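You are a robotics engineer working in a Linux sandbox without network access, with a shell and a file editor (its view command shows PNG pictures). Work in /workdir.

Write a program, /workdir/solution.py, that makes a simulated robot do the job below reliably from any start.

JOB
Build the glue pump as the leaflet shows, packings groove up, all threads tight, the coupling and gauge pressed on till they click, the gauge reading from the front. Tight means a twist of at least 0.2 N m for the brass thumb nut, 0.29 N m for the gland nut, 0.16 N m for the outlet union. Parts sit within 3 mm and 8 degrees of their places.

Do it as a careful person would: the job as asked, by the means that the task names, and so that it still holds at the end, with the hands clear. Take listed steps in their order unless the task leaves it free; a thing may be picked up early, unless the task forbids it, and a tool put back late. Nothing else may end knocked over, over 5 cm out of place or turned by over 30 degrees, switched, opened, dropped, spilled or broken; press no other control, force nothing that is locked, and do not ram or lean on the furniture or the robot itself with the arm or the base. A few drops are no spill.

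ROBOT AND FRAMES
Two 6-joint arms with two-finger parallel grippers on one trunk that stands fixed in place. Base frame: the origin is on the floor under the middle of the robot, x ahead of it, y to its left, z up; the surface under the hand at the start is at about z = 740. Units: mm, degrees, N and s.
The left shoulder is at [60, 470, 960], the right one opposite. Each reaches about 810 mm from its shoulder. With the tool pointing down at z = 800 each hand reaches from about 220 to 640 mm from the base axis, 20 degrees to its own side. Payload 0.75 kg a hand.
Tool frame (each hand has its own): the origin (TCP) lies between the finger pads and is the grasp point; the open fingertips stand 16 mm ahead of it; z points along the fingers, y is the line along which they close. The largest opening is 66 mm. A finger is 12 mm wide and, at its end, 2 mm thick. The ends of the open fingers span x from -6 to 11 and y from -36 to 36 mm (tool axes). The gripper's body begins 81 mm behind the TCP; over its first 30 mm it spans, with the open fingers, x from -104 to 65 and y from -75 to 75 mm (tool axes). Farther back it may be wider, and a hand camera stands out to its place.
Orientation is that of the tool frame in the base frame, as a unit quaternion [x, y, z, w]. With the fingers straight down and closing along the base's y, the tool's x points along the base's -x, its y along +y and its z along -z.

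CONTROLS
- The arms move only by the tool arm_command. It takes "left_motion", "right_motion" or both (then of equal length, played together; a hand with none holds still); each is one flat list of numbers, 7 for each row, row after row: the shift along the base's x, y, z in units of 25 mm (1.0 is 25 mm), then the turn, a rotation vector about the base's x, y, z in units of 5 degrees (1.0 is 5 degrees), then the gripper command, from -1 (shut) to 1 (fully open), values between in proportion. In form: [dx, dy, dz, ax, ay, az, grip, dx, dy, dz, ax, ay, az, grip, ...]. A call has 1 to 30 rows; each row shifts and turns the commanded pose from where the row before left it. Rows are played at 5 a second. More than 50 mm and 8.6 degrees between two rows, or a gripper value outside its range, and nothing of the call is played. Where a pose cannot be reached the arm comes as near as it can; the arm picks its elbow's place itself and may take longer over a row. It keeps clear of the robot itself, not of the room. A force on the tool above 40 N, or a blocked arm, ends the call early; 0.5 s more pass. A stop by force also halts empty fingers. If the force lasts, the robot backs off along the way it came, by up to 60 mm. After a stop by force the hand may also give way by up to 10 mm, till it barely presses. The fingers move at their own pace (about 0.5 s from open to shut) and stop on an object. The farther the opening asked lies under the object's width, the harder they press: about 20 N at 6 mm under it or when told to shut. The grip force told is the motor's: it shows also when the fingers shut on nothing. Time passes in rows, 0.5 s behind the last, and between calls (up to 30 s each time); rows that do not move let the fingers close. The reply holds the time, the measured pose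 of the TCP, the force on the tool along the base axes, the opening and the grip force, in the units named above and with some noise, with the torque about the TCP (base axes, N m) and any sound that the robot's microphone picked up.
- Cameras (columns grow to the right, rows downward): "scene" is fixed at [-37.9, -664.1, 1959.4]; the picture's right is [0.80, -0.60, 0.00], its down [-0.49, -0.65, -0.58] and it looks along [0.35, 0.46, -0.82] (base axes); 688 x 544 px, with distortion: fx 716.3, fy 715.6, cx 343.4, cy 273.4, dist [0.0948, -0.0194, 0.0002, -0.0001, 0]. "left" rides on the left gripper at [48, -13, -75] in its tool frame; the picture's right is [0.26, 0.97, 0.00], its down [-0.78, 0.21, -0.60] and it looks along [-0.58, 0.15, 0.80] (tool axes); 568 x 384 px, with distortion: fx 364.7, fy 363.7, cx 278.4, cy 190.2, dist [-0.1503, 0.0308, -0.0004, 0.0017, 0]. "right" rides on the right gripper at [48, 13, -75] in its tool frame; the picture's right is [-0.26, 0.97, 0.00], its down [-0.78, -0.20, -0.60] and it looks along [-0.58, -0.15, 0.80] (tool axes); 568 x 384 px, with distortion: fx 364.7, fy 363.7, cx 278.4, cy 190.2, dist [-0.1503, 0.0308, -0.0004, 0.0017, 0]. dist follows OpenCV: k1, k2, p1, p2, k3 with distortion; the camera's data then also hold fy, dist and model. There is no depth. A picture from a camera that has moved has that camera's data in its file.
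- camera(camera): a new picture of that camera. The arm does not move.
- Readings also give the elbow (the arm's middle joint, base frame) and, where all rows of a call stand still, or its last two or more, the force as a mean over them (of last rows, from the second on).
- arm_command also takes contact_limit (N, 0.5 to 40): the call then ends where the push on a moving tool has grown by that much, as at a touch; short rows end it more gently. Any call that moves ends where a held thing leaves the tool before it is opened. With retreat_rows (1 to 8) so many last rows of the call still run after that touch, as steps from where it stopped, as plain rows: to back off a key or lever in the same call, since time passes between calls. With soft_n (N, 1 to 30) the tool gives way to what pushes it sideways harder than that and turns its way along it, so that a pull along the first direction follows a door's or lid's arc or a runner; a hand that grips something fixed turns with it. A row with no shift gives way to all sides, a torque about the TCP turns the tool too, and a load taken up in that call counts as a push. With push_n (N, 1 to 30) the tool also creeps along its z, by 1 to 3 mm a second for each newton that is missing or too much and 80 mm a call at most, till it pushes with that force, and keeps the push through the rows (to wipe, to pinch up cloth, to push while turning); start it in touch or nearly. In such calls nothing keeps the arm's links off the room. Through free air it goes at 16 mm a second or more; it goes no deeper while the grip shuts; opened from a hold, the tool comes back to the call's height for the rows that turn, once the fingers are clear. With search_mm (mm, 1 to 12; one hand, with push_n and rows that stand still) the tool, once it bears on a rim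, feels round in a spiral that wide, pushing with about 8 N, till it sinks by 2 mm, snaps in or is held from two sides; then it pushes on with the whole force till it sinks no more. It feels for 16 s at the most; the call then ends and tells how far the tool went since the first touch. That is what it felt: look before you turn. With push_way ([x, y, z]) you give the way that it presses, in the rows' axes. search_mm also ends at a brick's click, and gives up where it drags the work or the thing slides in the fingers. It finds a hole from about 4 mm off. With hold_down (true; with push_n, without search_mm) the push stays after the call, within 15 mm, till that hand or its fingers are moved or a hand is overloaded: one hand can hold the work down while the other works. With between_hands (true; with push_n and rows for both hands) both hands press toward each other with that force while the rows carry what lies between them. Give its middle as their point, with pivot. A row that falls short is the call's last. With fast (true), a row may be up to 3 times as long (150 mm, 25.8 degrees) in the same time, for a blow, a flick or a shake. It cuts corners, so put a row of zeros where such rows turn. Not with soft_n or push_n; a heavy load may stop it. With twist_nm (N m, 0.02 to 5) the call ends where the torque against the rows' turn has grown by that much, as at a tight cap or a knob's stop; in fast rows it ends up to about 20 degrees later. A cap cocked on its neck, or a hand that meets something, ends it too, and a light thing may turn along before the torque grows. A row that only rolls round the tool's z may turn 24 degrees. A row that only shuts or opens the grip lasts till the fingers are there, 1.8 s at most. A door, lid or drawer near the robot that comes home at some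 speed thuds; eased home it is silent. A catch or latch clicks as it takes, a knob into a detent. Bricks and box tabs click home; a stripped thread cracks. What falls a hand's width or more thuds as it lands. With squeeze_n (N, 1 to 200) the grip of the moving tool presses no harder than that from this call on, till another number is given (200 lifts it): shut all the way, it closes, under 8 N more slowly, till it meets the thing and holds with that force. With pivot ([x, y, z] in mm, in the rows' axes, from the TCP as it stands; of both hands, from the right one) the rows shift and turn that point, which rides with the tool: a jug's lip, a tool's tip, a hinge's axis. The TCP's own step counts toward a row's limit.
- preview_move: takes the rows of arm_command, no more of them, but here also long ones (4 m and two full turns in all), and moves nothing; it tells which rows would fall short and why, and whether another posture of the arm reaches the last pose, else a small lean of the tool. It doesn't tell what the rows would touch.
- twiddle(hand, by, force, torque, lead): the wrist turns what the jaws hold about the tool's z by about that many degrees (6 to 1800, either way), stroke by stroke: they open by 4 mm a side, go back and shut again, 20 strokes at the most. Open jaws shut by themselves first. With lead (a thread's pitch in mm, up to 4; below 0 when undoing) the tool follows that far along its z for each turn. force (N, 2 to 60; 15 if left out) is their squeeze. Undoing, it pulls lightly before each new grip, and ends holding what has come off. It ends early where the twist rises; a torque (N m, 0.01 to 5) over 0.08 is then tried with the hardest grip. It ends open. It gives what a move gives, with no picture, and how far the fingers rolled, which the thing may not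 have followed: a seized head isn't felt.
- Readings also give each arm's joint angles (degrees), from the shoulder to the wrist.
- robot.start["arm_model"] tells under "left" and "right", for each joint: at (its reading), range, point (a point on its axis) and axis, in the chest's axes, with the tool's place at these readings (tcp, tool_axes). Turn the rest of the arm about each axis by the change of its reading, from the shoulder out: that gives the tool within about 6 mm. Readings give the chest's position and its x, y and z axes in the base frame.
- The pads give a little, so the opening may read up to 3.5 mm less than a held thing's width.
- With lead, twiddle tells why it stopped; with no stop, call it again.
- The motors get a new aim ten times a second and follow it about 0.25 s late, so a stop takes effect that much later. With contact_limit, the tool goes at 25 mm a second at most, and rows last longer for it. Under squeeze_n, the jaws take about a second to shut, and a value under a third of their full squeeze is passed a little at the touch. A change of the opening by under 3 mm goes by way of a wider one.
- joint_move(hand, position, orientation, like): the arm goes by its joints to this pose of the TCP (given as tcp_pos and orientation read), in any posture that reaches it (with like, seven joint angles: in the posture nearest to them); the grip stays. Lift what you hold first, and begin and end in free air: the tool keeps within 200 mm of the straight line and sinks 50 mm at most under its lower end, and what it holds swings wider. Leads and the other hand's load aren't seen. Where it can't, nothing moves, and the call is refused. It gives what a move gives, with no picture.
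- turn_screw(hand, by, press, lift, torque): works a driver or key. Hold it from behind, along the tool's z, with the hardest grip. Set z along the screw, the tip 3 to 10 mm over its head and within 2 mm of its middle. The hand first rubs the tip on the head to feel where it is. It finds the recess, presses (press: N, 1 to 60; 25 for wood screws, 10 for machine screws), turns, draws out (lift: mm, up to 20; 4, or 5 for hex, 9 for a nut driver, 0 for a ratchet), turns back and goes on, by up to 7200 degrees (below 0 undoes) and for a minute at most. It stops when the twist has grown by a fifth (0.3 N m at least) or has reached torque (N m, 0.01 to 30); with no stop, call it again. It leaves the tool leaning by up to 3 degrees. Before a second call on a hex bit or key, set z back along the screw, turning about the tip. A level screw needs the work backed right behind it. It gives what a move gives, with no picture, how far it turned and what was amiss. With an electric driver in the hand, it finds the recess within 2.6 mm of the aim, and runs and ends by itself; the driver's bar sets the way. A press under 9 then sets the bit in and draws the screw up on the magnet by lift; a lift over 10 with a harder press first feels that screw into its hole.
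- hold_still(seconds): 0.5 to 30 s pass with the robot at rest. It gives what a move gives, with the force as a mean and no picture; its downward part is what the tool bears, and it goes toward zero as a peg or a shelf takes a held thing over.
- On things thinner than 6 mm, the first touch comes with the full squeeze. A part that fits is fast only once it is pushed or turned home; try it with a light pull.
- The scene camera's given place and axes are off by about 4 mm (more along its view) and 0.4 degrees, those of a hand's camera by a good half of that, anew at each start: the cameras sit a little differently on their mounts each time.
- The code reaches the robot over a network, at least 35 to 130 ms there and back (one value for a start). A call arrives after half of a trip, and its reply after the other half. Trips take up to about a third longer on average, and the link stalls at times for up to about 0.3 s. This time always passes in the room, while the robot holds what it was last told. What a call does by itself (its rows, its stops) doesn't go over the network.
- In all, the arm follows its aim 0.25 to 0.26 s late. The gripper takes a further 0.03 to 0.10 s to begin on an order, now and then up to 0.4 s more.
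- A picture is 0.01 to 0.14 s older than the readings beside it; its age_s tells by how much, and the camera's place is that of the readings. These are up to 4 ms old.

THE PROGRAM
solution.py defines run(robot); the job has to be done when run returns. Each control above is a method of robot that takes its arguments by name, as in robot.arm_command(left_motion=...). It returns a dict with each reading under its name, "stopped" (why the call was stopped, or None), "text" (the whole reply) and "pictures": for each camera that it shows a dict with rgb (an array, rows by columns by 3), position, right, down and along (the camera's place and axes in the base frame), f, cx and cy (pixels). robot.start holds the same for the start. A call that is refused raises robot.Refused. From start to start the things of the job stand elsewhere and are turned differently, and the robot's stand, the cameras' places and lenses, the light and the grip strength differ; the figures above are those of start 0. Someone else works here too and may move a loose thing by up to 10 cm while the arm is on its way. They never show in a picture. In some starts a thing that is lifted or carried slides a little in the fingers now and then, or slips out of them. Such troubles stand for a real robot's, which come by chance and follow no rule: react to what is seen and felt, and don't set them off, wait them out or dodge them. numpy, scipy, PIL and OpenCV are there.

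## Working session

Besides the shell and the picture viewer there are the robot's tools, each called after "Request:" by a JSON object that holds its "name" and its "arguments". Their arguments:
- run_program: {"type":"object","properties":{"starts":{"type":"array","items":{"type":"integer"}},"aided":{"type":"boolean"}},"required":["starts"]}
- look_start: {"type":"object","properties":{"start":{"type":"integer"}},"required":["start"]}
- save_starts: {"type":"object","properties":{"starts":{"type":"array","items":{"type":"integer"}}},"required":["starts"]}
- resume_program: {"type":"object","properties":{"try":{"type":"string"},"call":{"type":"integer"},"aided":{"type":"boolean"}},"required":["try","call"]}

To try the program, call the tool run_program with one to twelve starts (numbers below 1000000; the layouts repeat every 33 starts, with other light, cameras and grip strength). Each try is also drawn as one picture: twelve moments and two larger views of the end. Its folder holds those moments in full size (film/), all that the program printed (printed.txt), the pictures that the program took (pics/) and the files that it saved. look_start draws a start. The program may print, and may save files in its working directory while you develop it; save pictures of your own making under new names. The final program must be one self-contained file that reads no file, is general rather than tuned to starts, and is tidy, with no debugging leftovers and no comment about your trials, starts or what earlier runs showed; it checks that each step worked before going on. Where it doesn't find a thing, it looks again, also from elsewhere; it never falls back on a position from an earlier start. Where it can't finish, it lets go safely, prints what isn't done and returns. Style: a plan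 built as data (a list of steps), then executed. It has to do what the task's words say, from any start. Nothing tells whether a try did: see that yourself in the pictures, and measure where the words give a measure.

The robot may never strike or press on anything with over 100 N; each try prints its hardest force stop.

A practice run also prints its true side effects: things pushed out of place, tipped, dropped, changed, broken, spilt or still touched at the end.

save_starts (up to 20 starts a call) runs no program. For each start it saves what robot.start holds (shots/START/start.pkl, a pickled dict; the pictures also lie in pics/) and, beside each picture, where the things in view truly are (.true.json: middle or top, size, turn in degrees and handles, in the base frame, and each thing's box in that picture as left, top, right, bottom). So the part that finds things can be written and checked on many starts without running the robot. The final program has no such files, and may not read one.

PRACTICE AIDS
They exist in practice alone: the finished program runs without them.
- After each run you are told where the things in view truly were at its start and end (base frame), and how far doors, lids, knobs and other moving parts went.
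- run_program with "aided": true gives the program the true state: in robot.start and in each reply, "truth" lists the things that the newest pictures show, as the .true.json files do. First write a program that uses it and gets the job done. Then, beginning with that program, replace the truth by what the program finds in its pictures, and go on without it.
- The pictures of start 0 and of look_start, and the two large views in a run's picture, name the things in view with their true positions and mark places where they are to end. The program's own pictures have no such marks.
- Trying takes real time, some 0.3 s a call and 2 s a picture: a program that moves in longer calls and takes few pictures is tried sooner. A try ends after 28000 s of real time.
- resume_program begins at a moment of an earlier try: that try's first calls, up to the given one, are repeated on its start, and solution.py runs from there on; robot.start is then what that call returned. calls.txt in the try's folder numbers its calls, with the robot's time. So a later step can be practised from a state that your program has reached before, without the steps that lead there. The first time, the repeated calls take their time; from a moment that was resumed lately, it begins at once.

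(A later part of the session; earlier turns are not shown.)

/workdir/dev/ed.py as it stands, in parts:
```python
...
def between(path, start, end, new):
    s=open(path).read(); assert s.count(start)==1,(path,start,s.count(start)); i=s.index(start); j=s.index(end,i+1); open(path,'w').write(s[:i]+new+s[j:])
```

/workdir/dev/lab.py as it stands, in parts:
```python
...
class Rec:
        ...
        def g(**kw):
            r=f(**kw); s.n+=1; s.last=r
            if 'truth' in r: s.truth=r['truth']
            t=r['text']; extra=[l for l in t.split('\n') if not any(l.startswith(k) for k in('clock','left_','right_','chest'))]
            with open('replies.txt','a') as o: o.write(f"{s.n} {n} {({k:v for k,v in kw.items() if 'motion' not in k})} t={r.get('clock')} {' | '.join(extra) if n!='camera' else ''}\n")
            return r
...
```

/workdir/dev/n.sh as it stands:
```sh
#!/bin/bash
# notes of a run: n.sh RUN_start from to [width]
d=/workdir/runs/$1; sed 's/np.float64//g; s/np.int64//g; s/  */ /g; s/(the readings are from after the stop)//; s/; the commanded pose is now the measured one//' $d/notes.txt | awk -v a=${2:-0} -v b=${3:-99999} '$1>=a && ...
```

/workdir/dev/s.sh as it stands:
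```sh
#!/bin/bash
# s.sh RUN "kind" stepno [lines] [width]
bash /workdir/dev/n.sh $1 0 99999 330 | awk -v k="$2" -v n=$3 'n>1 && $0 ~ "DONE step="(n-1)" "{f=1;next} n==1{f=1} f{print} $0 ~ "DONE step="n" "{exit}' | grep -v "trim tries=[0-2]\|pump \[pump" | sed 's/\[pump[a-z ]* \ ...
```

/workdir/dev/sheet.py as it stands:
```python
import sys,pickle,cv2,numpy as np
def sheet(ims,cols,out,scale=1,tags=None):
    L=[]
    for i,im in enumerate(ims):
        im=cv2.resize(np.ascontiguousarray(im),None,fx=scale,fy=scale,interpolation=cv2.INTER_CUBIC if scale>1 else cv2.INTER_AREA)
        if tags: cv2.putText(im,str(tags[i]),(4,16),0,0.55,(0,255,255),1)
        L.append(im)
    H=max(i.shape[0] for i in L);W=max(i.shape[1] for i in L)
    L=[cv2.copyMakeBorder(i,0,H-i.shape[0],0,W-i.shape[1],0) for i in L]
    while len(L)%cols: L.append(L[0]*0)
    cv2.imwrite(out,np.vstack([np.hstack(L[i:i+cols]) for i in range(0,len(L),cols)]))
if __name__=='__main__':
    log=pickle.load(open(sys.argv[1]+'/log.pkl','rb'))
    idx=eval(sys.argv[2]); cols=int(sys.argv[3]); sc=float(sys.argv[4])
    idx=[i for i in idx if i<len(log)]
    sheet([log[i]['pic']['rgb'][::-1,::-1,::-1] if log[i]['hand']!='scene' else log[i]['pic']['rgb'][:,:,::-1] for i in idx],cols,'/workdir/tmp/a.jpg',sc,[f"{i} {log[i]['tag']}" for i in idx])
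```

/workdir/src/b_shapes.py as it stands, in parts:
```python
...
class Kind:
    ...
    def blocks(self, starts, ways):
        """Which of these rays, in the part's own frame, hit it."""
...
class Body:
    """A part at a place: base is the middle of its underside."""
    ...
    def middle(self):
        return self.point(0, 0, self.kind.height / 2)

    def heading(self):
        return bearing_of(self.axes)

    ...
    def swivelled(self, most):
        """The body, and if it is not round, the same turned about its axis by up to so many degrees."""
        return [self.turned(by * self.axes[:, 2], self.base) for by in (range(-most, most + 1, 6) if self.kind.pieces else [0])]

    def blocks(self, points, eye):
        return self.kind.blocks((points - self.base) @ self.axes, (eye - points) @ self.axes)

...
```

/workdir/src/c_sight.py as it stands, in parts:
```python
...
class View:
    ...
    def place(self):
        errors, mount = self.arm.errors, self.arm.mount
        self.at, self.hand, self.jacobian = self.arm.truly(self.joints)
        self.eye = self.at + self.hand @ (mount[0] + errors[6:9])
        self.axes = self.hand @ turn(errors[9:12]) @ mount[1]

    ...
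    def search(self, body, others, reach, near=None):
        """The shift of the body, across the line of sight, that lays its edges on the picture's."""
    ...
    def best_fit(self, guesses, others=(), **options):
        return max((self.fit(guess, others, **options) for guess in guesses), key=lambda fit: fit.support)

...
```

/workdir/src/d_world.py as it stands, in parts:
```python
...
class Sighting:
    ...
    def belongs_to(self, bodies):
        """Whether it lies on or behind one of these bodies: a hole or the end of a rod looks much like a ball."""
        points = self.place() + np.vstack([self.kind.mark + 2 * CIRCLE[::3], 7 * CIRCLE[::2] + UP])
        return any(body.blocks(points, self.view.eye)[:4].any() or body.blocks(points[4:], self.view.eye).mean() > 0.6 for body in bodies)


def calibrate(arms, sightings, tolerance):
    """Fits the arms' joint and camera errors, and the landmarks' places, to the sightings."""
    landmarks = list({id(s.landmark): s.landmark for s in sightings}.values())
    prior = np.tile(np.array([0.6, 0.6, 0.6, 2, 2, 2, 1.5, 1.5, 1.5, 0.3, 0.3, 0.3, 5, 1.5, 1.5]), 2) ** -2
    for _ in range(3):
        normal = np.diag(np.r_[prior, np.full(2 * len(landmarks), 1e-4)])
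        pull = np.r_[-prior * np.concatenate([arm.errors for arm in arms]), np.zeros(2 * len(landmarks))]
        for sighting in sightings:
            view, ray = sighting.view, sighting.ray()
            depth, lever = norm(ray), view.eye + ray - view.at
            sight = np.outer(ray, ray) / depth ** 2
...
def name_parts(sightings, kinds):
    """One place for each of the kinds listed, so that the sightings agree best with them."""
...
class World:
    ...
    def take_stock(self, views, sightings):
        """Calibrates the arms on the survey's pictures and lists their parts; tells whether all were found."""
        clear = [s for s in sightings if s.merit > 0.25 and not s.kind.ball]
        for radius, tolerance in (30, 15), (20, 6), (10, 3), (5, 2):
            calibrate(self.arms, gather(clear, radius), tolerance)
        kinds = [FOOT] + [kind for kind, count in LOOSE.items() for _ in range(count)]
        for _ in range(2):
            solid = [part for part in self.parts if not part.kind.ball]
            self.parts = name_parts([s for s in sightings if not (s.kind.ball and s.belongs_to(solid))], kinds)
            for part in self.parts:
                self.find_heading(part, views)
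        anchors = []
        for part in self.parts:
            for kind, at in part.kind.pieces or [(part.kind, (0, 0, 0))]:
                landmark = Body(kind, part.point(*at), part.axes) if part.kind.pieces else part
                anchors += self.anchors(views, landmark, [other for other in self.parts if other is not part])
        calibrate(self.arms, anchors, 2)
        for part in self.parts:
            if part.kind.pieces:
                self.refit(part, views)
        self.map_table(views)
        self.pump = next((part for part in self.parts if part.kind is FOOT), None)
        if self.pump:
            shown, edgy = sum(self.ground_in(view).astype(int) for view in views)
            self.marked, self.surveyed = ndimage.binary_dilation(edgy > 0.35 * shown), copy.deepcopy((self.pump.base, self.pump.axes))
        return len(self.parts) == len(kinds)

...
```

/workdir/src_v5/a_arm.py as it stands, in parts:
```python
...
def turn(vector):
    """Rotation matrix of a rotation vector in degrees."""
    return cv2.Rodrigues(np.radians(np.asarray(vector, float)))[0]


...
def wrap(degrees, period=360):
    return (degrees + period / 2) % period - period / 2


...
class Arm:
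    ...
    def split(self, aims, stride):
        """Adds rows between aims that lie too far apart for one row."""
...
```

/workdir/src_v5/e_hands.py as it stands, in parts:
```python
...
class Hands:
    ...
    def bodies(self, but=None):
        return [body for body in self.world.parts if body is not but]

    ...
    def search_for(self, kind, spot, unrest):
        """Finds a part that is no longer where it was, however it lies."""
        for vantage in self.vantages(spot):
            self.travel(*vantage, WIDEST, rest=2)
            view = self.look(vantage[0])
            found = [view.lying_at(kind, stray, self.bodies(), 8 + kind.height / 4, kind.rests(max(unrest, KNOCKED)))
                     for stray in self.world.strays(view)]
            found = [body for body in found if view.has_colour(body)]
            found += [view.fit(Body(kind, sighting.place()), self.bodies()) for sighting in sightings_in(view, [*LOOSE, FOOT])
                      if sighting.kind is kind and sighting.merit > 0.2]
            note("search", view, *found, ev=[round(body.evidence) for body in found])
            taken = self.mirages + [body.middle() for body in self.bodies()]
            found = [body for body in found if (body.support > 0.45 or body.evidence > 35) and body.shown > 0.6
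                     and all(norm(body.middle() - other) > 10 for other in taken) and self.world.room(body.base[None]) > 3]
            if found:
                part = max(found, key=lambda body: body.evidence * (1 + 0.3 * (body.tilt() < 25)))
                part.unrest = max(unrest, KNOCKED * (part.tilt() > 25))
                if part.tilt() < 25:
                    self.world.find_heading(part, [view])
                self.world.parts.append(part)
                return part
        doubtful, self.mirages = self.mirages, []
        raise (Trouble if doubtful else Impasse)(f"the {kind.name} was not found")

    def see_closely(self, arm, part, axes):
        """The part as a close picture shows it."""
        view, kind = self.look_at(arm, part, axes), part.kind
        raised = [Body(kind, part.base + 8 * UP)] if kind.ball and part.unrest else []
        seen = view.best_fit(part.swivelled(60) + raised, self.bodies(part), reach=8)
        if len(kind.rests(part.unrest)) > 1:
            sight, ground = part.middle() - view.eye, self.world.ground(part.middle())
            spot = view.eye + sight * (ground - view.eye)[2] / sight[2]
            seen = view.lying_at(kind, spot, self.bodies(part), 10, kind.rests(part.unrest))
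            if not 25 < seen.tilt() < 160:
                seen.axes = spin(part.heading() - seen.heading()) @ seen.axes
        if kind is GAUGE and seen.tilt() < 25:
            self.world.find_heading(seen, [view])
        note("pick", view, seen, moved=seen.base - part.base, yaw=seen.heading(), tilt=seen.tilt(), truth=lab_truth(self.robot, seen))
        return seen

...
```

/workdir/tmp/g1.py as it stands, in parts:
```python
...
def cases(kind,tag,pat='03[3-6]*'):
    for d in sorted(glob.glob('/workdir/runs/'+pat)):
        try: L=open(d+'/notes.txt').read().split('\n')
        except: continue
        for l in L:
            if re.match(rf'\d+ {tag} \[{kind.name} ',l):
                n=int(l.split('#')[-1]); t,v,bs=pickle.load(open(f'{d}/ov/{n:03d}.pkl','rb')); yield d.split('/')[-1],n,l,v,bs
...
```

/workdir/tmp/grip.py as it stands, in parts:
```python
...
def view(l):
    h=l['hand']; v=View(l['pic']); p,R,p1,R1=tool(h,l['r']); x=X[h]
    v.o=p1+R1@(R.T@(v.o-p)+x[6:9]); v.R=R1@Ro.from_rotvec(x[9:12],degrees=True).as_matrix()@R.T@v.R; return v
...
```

```bash
cd /workdir; python3 - <<'E'
import sys; sys.path.insert(0,'dev'); from ed import *
between(W,'''        """Whether it lies on or behind one''','''

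def calibrate''','''        """Whether it is a seeming ball on or behind one of these bodies, as a hole or the end of a rod may be."""
        top, foot = self.place() + 2 * CIRCLE + self.kind.mark, self.place() + 7 * CIRCLE + UP
        return self.kind.ball and any(body.blocks(top, self.view.eye).any() or body.blocks(foot, self.view.eye).mean() > 0.6
                                      for body in bodies if not body.kind.ball)
''')
sub(W,'''            solid = [part for part in self.parts if not part.kind.ball]
            self.parts = name_parts([s for s in sightings if not (s.kind.ball and s.belongs_to(solid))], kinds)
''','''            self.parts = name_parts([s for s in sightings if not s.belongs_to(self.parts)], kinds)
''')
sub(H,'''                      if sighting.kind is kind and sighting.merit > 0.2]''','''                      if sighting.kind is kind and sighting.merit > 0.15 and not sighting.belongs_to(self.bodies())]''')
sub(H,'''            taken = self.mirages + [body.middle() for body in self.bodies()]
''','''            taken = [(at, 10) for at in self.mirages] + [(body.middle(), 0.8 * (body.kind.face[2] + kind.face[2])) for body in self.bodies()]
''')
sub(H,'''all(norm(body.middle() - other) > 10 for other in taken)''','''all(norm(body.middle() - at) > gap for at, gap in taken)''')
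sub(H,'''        raised = [Body(kind, part.base + 8 * UP)] if kind.ball and part.unrest else []
        seen = view.best_fit(part.swivelled(60) + raised, self.bodies(part), reach=8)
''','''        if kind.ball:  # its shadow has an edge too, so the fit starts from all round
            shifts = [shift + height * UP for shift in (0 * UP, *4 * CIRCLE[::2], *8 * CIRCLE) for height in {0, 8 * bool(part.unrest)}]
            seen = view.best_fit([Body(kind, part.base + shift) for shift in shifts], self.bodies(part), reach=2)
        else:
            seen = view.best_fit(part.swivelled(60), self.bodies(part), reach=8)
''')
E
cat > tmp/g12.py <<'E'
from g1 import *
for d,n,l,v,bs in cases(CASTING,'held','03[368]*'):
    b=Body(CASTING,*bs[0][1:]); mv=np.array(re.search(r'moved=\[(.*?)\]',l)[1].split(),float); tl=np.array(re.search(r'tilt=\[(.*?)\]',l)[1].split(),float)
    axes=v.hand@turn(tl).T@v.hand.T@b.axes; g=Body(CASTING,b.base-v.hand@mv,axes)
    fits=[v.fit(q,reach=3,doubt=(2,1.5,1,1,3,3),frame=v.hand) for q in g.swivelled(18)]
    print(d,n,'tilt',tl,' '.join(f'{wrap(f.heading()-g.heading()):.0f}:{f.support:.2f}/{f.evidence:.0f}' for f in fits))
E
python3 tmp/g12.py
```

```text
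033_start0 26 tilt [-0.3 -0.5 -0.5] -18:0.53/171 -12:0.58/187 -6:0.62/194 -0:0.67/210 6:0.67/207 11:0.67/208 18:0.64/205
033_start12 27 tilt [-0.0 -0.5 -0.5] -18:0.34/44 -12:0.34/44 -6:0.36/67 0:0.59/272 7:0.43/105 11:0.46/114 17:0.51/129
033_start13 28 tilt [ 0.6 -1.6  0.5] -19:0.62/166 -13:0.56/152 -6:0.53/144 0:0.61/222 7:0.47/131 11:0.44/113 18:0.42/104
033_start19 28 tilt [-0.1 -0.5  1.3] -18:0.60/171 -12:0.55/156 -7:0.53/152 -0:0.59/225 6:0.42/108 13:0.37/69 18:0.37/68
033_start24 28 tilt [-0.4 -0.9 -0.9] -18:0.45/123 -12:0.46/128 -7:0.49/147 -0:0.63/230 6:0.58/170 11:0.61/178 18:0.64/184
033_start27 37 tilt [ 0.5 -0.1  0.1] -19:0.34/29 -13:0.32/14 -7:0.33/21 -0:0.41/58 7:0.40/52 12:0.39/47 17:0.39/52
033_start28 33 tilt [-1.3  0.2  0.0] -18:0.60/166 -11:0.57/157 -3:0.63/199 1:0.54/153 8:0.51/146 14:0.53/159 20:0.53/160
033_start28 35 tilt [0.4 0.5 0.0] -19:0.22/-47 -13:0.21/-48 -6:0.24/-34 -1:0.16/-84 6:0.18/-85 12:0.26/-27 17:0.21/-64
033_start28 38 tilt [ 0.1  0.3 -1.3] -21:0.55/156 -12:0.62/172 -6:0.66/180 0:0.67/186 7:0.64/192 12:0.49/113 19:0.47/112
033_start3 26 tilt [ 0.9 -0.7  0.5] -19:0.57/170 -12:0.61/183 -6:0.66/193 0:0.68/202 6:0.64/198 13:0.60/190 18:0.58/190
033_start8 30 tilt [-0.2 -0.7 -0.1] -18:0.66/214 -12:0.69/214 -6:0.69/214 0:0.70/220 7:0.70/217 12:0.67/211 19:0.63/204
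036_start1 34 tilt [ 0.1 -0.1  0.2] -18:0.43/128 -12:0.46/149 -7:0.50/172 -0:0.64/244 7:0.60/189 12:0.64/195 18:0.66/198
036_start11 34 tilt [-0.4  0.2 -0.4] -18:0.57/176 -12:0.64/194 -5:0.71/216 0:0.73/216 5:0.72/219 13:0.65/197 18:0.64/207
036_start16 40 tilt [ 0.2 -1.0 -0.4] -18:0.27/-22 -12:0.26/-25 -7:0.28/-16 0:0.24/-39 6:0.27/-24 11:0.19/-80 18:0.22/-57
036_start16 42 tilt [ 0.3 -2.0  0.6] -18:0.27/-17 -11:0.26/-29 -6:0.20/-65 -0:0.24/-42 6:0.22/-55 12:0.22/-60 17:0.22/-59
036_start16 44 tilt [ 0.8 -1.7  0.5] -18:0.27/-16 -12:0.25/-35 -6:0.19/-71 -1:0.24/-45 6:0.21/-60 11:0.22/-58 17:0.22/-60
036_start26 34 tilt [ 0.2 -0.2  0.2] -18:0.42/100 -12:0.42/99 -7:0.48/136 -0:0.61/212 7:0.55/151 11:0.58/156 18:0.62/167
036_start26 36 tilt [-0.2  0.4 -0.3] -19:0.26/-35 -11:0.27/-25 -6:0.29/-8 0:0.32/13 6:0.42/72 13:0.37/36 19:0.38/43
036_start26 38 tilt [ 0.4 -1.5  1.1] -17:0.17/-115 -12:0.17/-112 -6:0.22/-56 -1:0.26/-28 6:0.29/-7 12:0.28/-12 19:0.29/-7
036_start26 41 tilt [0.3 0.0 0.2] -17:0.44/112 -12:0.46/124 -6:0.48/130 -0:0.54/163 6:0.64/204 13:0.62/173 18:0.65/179
036_start26 43 tilt [-0.9  1.2 -0.3] -18:0.18/-98 -11:0.22/-62 -6:0.17/-93 0:0.26/-29 6:0.21/-55 13:0.20/-53 19:0.21/-48
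036_start26 45 tilt [-0.7  1.0 -0.4] -18:0.18/-97 -11:0.22/-65 -6:0.19/-84 1:0.26/-27 7:0.20/-58 12:0.24/-35 18:0.24/-32
036_start26 48 tilt [-0.0 -0.3  0.2] -17:0.39/76 -12:0.39/77 -6:0.41/93 -0:0.44/124 6:0.61/261 13:0.46/120 17:0.49/129
036_start31 32 tilt [ 1.1 -0.8  2.9] -19:0.43/105 -12:0.48/128 -3:0.61/194 -3:0.60/186 6:0.59/158 11:0.61/166 19:0.61/165
036_start35 32 tilt [-0.0  0.1 -0.4] -17:0.59/170 -11:0.55/159 -6:0.53/153 0:0.62/240 7:0.48/147 13:0.45/128 18:0.44/117
036_start4 40 tilt [ 0.0 -0.7  0.3] -19:0.38/85 -12:0.39/80 -5:0.46/122 -0:0.48/127 3:0.60/191 12:0.59/153 18:0.61/156
036_start4 42 tilt [ 0.4  1.4 -0.5] -18:0.33/35 -12:0.33/29 -6:0.43/104 0:0.52/154 7:0.56/156 12:0.61/167 19:0.63/170
036_start57 43 tilt [ 0.3 -0.6  0.9] -19:0.46/127 -11:0.49/140 -8:0.52/152 -1:0.65/210 6:0.61/176 11:0.65/183 18:0.65/184
036_start6 32 tilt [-0.1 -0.1 -0.7] -18:0.52/154 -12:0.58/171 -6:0.63/184 1:0.67/197 6:0.67/195 12:0.64/189 18:0.60/183
036_start60 39 tilt [ 0.4 -0.2  0.3] -19:0.41/98 -13:0.34/32 -6:0.31/4 -0:0.57/164 6:0.43/71 12:0.43/72 18:0.43/71
036_start9 34 tilt [-0.1 -0.0 -0.9] -18:0.52/160 -13:0.54/170 -6:0.51/154 1:0.58/203 6:0.49/136 11:0.49/140 17:0.50/145
036_start9 36 tilt [-0.3 -1.8  0.4] -18:0.22/-61 -12:0.18/-86 -6:0.18/-97 -0:0.18/-97 5:0.21/-72 11:0.18/-94 18:0.17/-99
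036_start9 39 tilt [ 0.2  0.2 -0.2] -17:0.44/111 -12:0.45/118 -5:0.45/121 0:0.50/143 6:0.63/223 13:0.57/165 18:0.60/171
036_start9 41 tilt [0.1 0.3 0.2] -19:0.20/-88 -12:0.22/-64 -5:0.21/-73 -0:0.22/-58 7:0.25/-34 12:0.24/-35 17:0.26/-23
036_start9 43 tilt [-0.4 -0.9 -0.9] -19:0.19/-94 -13:0.20/-88 -6:0.21/-72 1:0.23/-48 5:0.22/-50 11:0.24/-36 17:0.26/-20
036_start9 46 tilt [-0.1 -0.4 -0.5] -19:0.63/200 -12:0.68/213 -5:0.72/219 1:0.69/220 6:0.64/208 13:0.60/202 18:0.56/187
038_start15 33 tilt [ 0.4  0.0 -0.4] -18:0.43/105 -12:0.45/117 -6:0.46/126 0:0.62/219 7:0.54/149 11:0.57/153 17:0.61/161
038_start17 36 tilt [ 0.1 -0.4 -0.6] -18:0.36/54 -12:0.38/72 -6:0.44/115 1:0.58/201 7:0.51/135 12:0.54/143 17:0.58/153
038_start20 128 tilt [-0.2 -0.5 -0.8] -19:0.54/150 -11:0.48/129 -6:0.48/131 1:0.58/228 7:0.45/121 13:0.43/108 18:0.42/101
038_start21 37 tilt [-0.3 -0.1  0.2] -18:0.64/199 -12:0.68/205 -5:0.69/209 -0:0.69/213 7:0.66/213 11:0.63/205 18:0.57/188
038_start22 33 tilt [ 2.4 -0.1 17.0] -17:0.73/226 -12:0.74/229 -7:0.70/224 0:0.70/249 6:0.60/198 12:0.52/167 18:0.48/151
038_start22 39 tilt [ 0.5  0.4 -0.0] -19:0.33/32 -12:0.33/28 -7:0.35/55 0:0.61/335 7:0.37/74 12:0.38/75 19:0.45/111
038_start23 35 tilt [ 0.4 -0.2  0.9] -18:0.66/199 -12:0.68/203 -6:0.68/202 -1:0.68/204 7:0.64/194 12:0.59/181 19:0.52/158
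038_start23 37 tilt [  0.2 -14.9   0.2] -20:0.24/-39 -12:0.22/-44 -5:0.22/-41 -0:0.22/-40 5:0.26/-24 13:0.25/-32 17:0.18/-80
038_start23 41 tilt [-0.2  0.2 -0.4] -16:0.58/157 -12:0.50/131 -6:0.47/126 0:0.61/261 7:0.38/78 12:0.36/56 19:0.34/40
038_start23 43 tilt [-3.3  0.0 17.5] -19:0.23/-33 -13:0.24/-38 -5:0.20/-78 0:0.20/-87 6:0.22/-77 12:0.18/-127 18:0.16/-144
038_start23 47 tilt [ 0.2  0.2 -0.1] -17:0.47/145 -11:0.47/144 -7:0.46/145 0:0.62/279 7:0.48/162 11:0.47/146 18:0.46/140
038_start25 35 tilt [ 2.3 -0.2 18.0] -18:0.57/148 -12:0.53/137 -6:0.50/129 0:0.55/183 6:0.43/110 12:0.40/91 18:0.39/77
038_start25 41 tilt [  0.8   0.2 -11.8] -18:0.35/46 -13:0.39/65 -6:0.42/78 1:0.50/110 6:0.51/109 12:0.51/110 18:0.51/111
038_start25 47 tilt [-1.5  1.0 12.5] -19:0.61/156 -13:0.61/156 -6:0.59/153 -1:0.59/170 6:0.47/117 12:0.42/91 18:0.39/77
038_start25 49 tilt [-1.6  0.7 12.2] -17:0.35/29 -12:0.36/31 -7:0.36/33 -0:0.36/33 5:0.36/31 11:0.33/18 18:0.28/-13
038_start25 55 tilt [ 0.7 -0.1  0.2] -18:0.31/9 -12:0.33/27 -7:0.35/47 -0:0.49/159 6:0.38/62 12:0.42/80 19:0.47/97
038_start30 33 tilt [ -4.1  -0.4 -16.9] -18:0.41/99 -12:0.42/111 -6:0.46/138 0:0.62/239 7:0.56/170 12:0.59/173 17:0.62/183
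038_start30 39 tilt [ 0.4 -0.2  0.3] -19:0.39/85 -12:0.40/90 -7:0.43/119 -0:0.60/269 6:0.46/123 12:0.48/130 18:0.52/143
038_start32 33 tilt [ 0.2 -0.8 -0.3] -18:0.68/214 -12:0.71/220 -6:0.71/220 0:0.71/225 7:0.66/214 13:0.61/199 18:0.55/186
038_start49 39 tilt [-2.2 -0.9 -5.0] -18:0.29/-4 -13:0.29/-9 -7:0.28/-15 -1:0.28/-17 5:0.33/19 12:0.26/-28 18:0.26/-29
038_start49 43 tilt [-0.1  1.0  0.1] -18:0.30/-2 -13:0.24/-37 -6:0.25/-32 0:0.30/2 6:0.26/-30 11:0.22/-52 18:0.26/-26
038_start7 33 tilt [-0.3 -0.5  0.3] -18:0.70/207 -12:0.72/212 -6:0.72/209 -0:0.72/210 5:0.71/214 12:0.64/203 18:0.58/191
```

```bash
cd /workdir; python3 - <<'E'
import sys; sys.path.insert(0,'dev'); from sheet import sheet; import cv2
ims=[cv2.imread(f'runs/{d}/ov/{n:03d}.jpg') for d,n in [('038_start49',39),('038_start49',43),('038_start23',37),('038_start23',43),('036_start16',40),('036_start9',36)]]
sheet(ims,3,'tmp/a.jpg',0.75)
E
bash dev/s.sh 038_start49 x 7 70 210
```

```text
321 plan kind=top casting arm=left lean=36 cost=136.46 relay=None
324 pick s0.62 v1.00 moved=[-1.4 0.4 0.0] yaw=-245.86 tilt=0.00 truth=casting(556,301,21 t0 y-6) #38
329 descend tries=2 owed=-0.17 miss=[-0.2 0.7 -1.1]
330 grip opening=35.80 force=20.90 miss=[-0.2 0.7 -1.1]
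334 held s0.33 v0.67 moved=[-0.3 2.0 0.2] tilt=[-2.2 -0.9 -5.0] #39
337 descend tries=2 owed=1.41 miss=[ 1.1 -0.3 -1.5]
345 trim tries=7 miss=[-0.7 -0.9]
345 hover d=[ 1.4 -0.4 -4.0] F=[ 0.5 -0.8 -2.4] op=35.70
346 sunk d=[ 1.4 0.7 -6.7] F=[-22.2 21.1 -6.6] op=35.70
347 TROUBLE why=the left arm was stopped: stopped in row 3 (left hand): the force on the tool passed its limit at 40 N 
349 TROUBLE why=the left arm was stopped: stopped in row 3 (left hand): the force on the tool passed its limit at 40 N 
352 TROUBLE why=the left arm was stopped: stopped in row 2 (left hand): the force on the tool passed its limit at 40 N 
355 TROUBLE why=the left arm was stopped: stopped in row 3 (left hand): the force on the tool passed its limit at 40 N 
363 descend tries=4 owed=5.03 miss=[ 0.2 -0.4 1.2]
368 refind Ps0.58 moved=[-1.4 1.0 -0.1] yaw=0.24 #41
368 plan kind=top casting arm=left lean=43 cost=193.76 relay=None
371 pick s0.60 v1.00 moved=[-3.0 -0.8 0.0] yaw=-255.31 tilt=0.00 truth=casting(613,303,21 t0 y-15) #42
376 descend tries=2 owed=-0.79 miss=[-1.9 1.2 -1.9]
377 grip opening=34.60 force=22.20 miss=[-1.9 1.2 -1.9]
381 held s0.30 v0.58 moved=[ 0.3 -1.7 0.0] tilt=[-0.1 1.0 0.1] #43
383 descend tries=1 owed=-0.40 miss=[-2.2 -0.7 -0.4]
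391 trim tries=7 miss=[-0.4 -0.8]
391 hover d=[ 0.1 -0.3 2.2] F=[-7.4 11.8 -2.0] op=34.60
392 sunk d=[ 0.9 -0.7 -0.5] F=[-4.2 7.5 0.8] op=34.60
394 wiggled d=[ -2.6 -0.2 -14.5] F=[ 6.4 -10.4 2.7] op=34.60
396 descend tries=1 owed=-5.85 miss=[-0.9 5.4 -0.8]
404 trim tries=7 miss=[-0.6 0.7]
404 hover d=[ 1.2 -0.9 4.3] F=[ 2.6 -5.6 1.7] op=34.60
405 sunk d=[-0.1 -0.1 -4.9] F=[-11.4 20.3 0.8] op=34.60
407 wiggled d=[ -3.0 0.7 -19.3] F=[ 4.8 -8.3 1.8] op=34.60
408 down d=[-1.9 -0.4 3.0] F=[ 14.3 -28.9 -4.5] op=34.60
409 push d=[-1.3 -0.0 0.3] F=[-3.6 5.3 8.0] op=34.60
416 inspect s0.64 v0.95 Ps0.00 d=[ 0.4 0.2 -0.4] tilt=0.72 yaw=-0.17 =casting(509,-29,111 t0 y-32) #46
416 DONE step=7 clock=884.30
```

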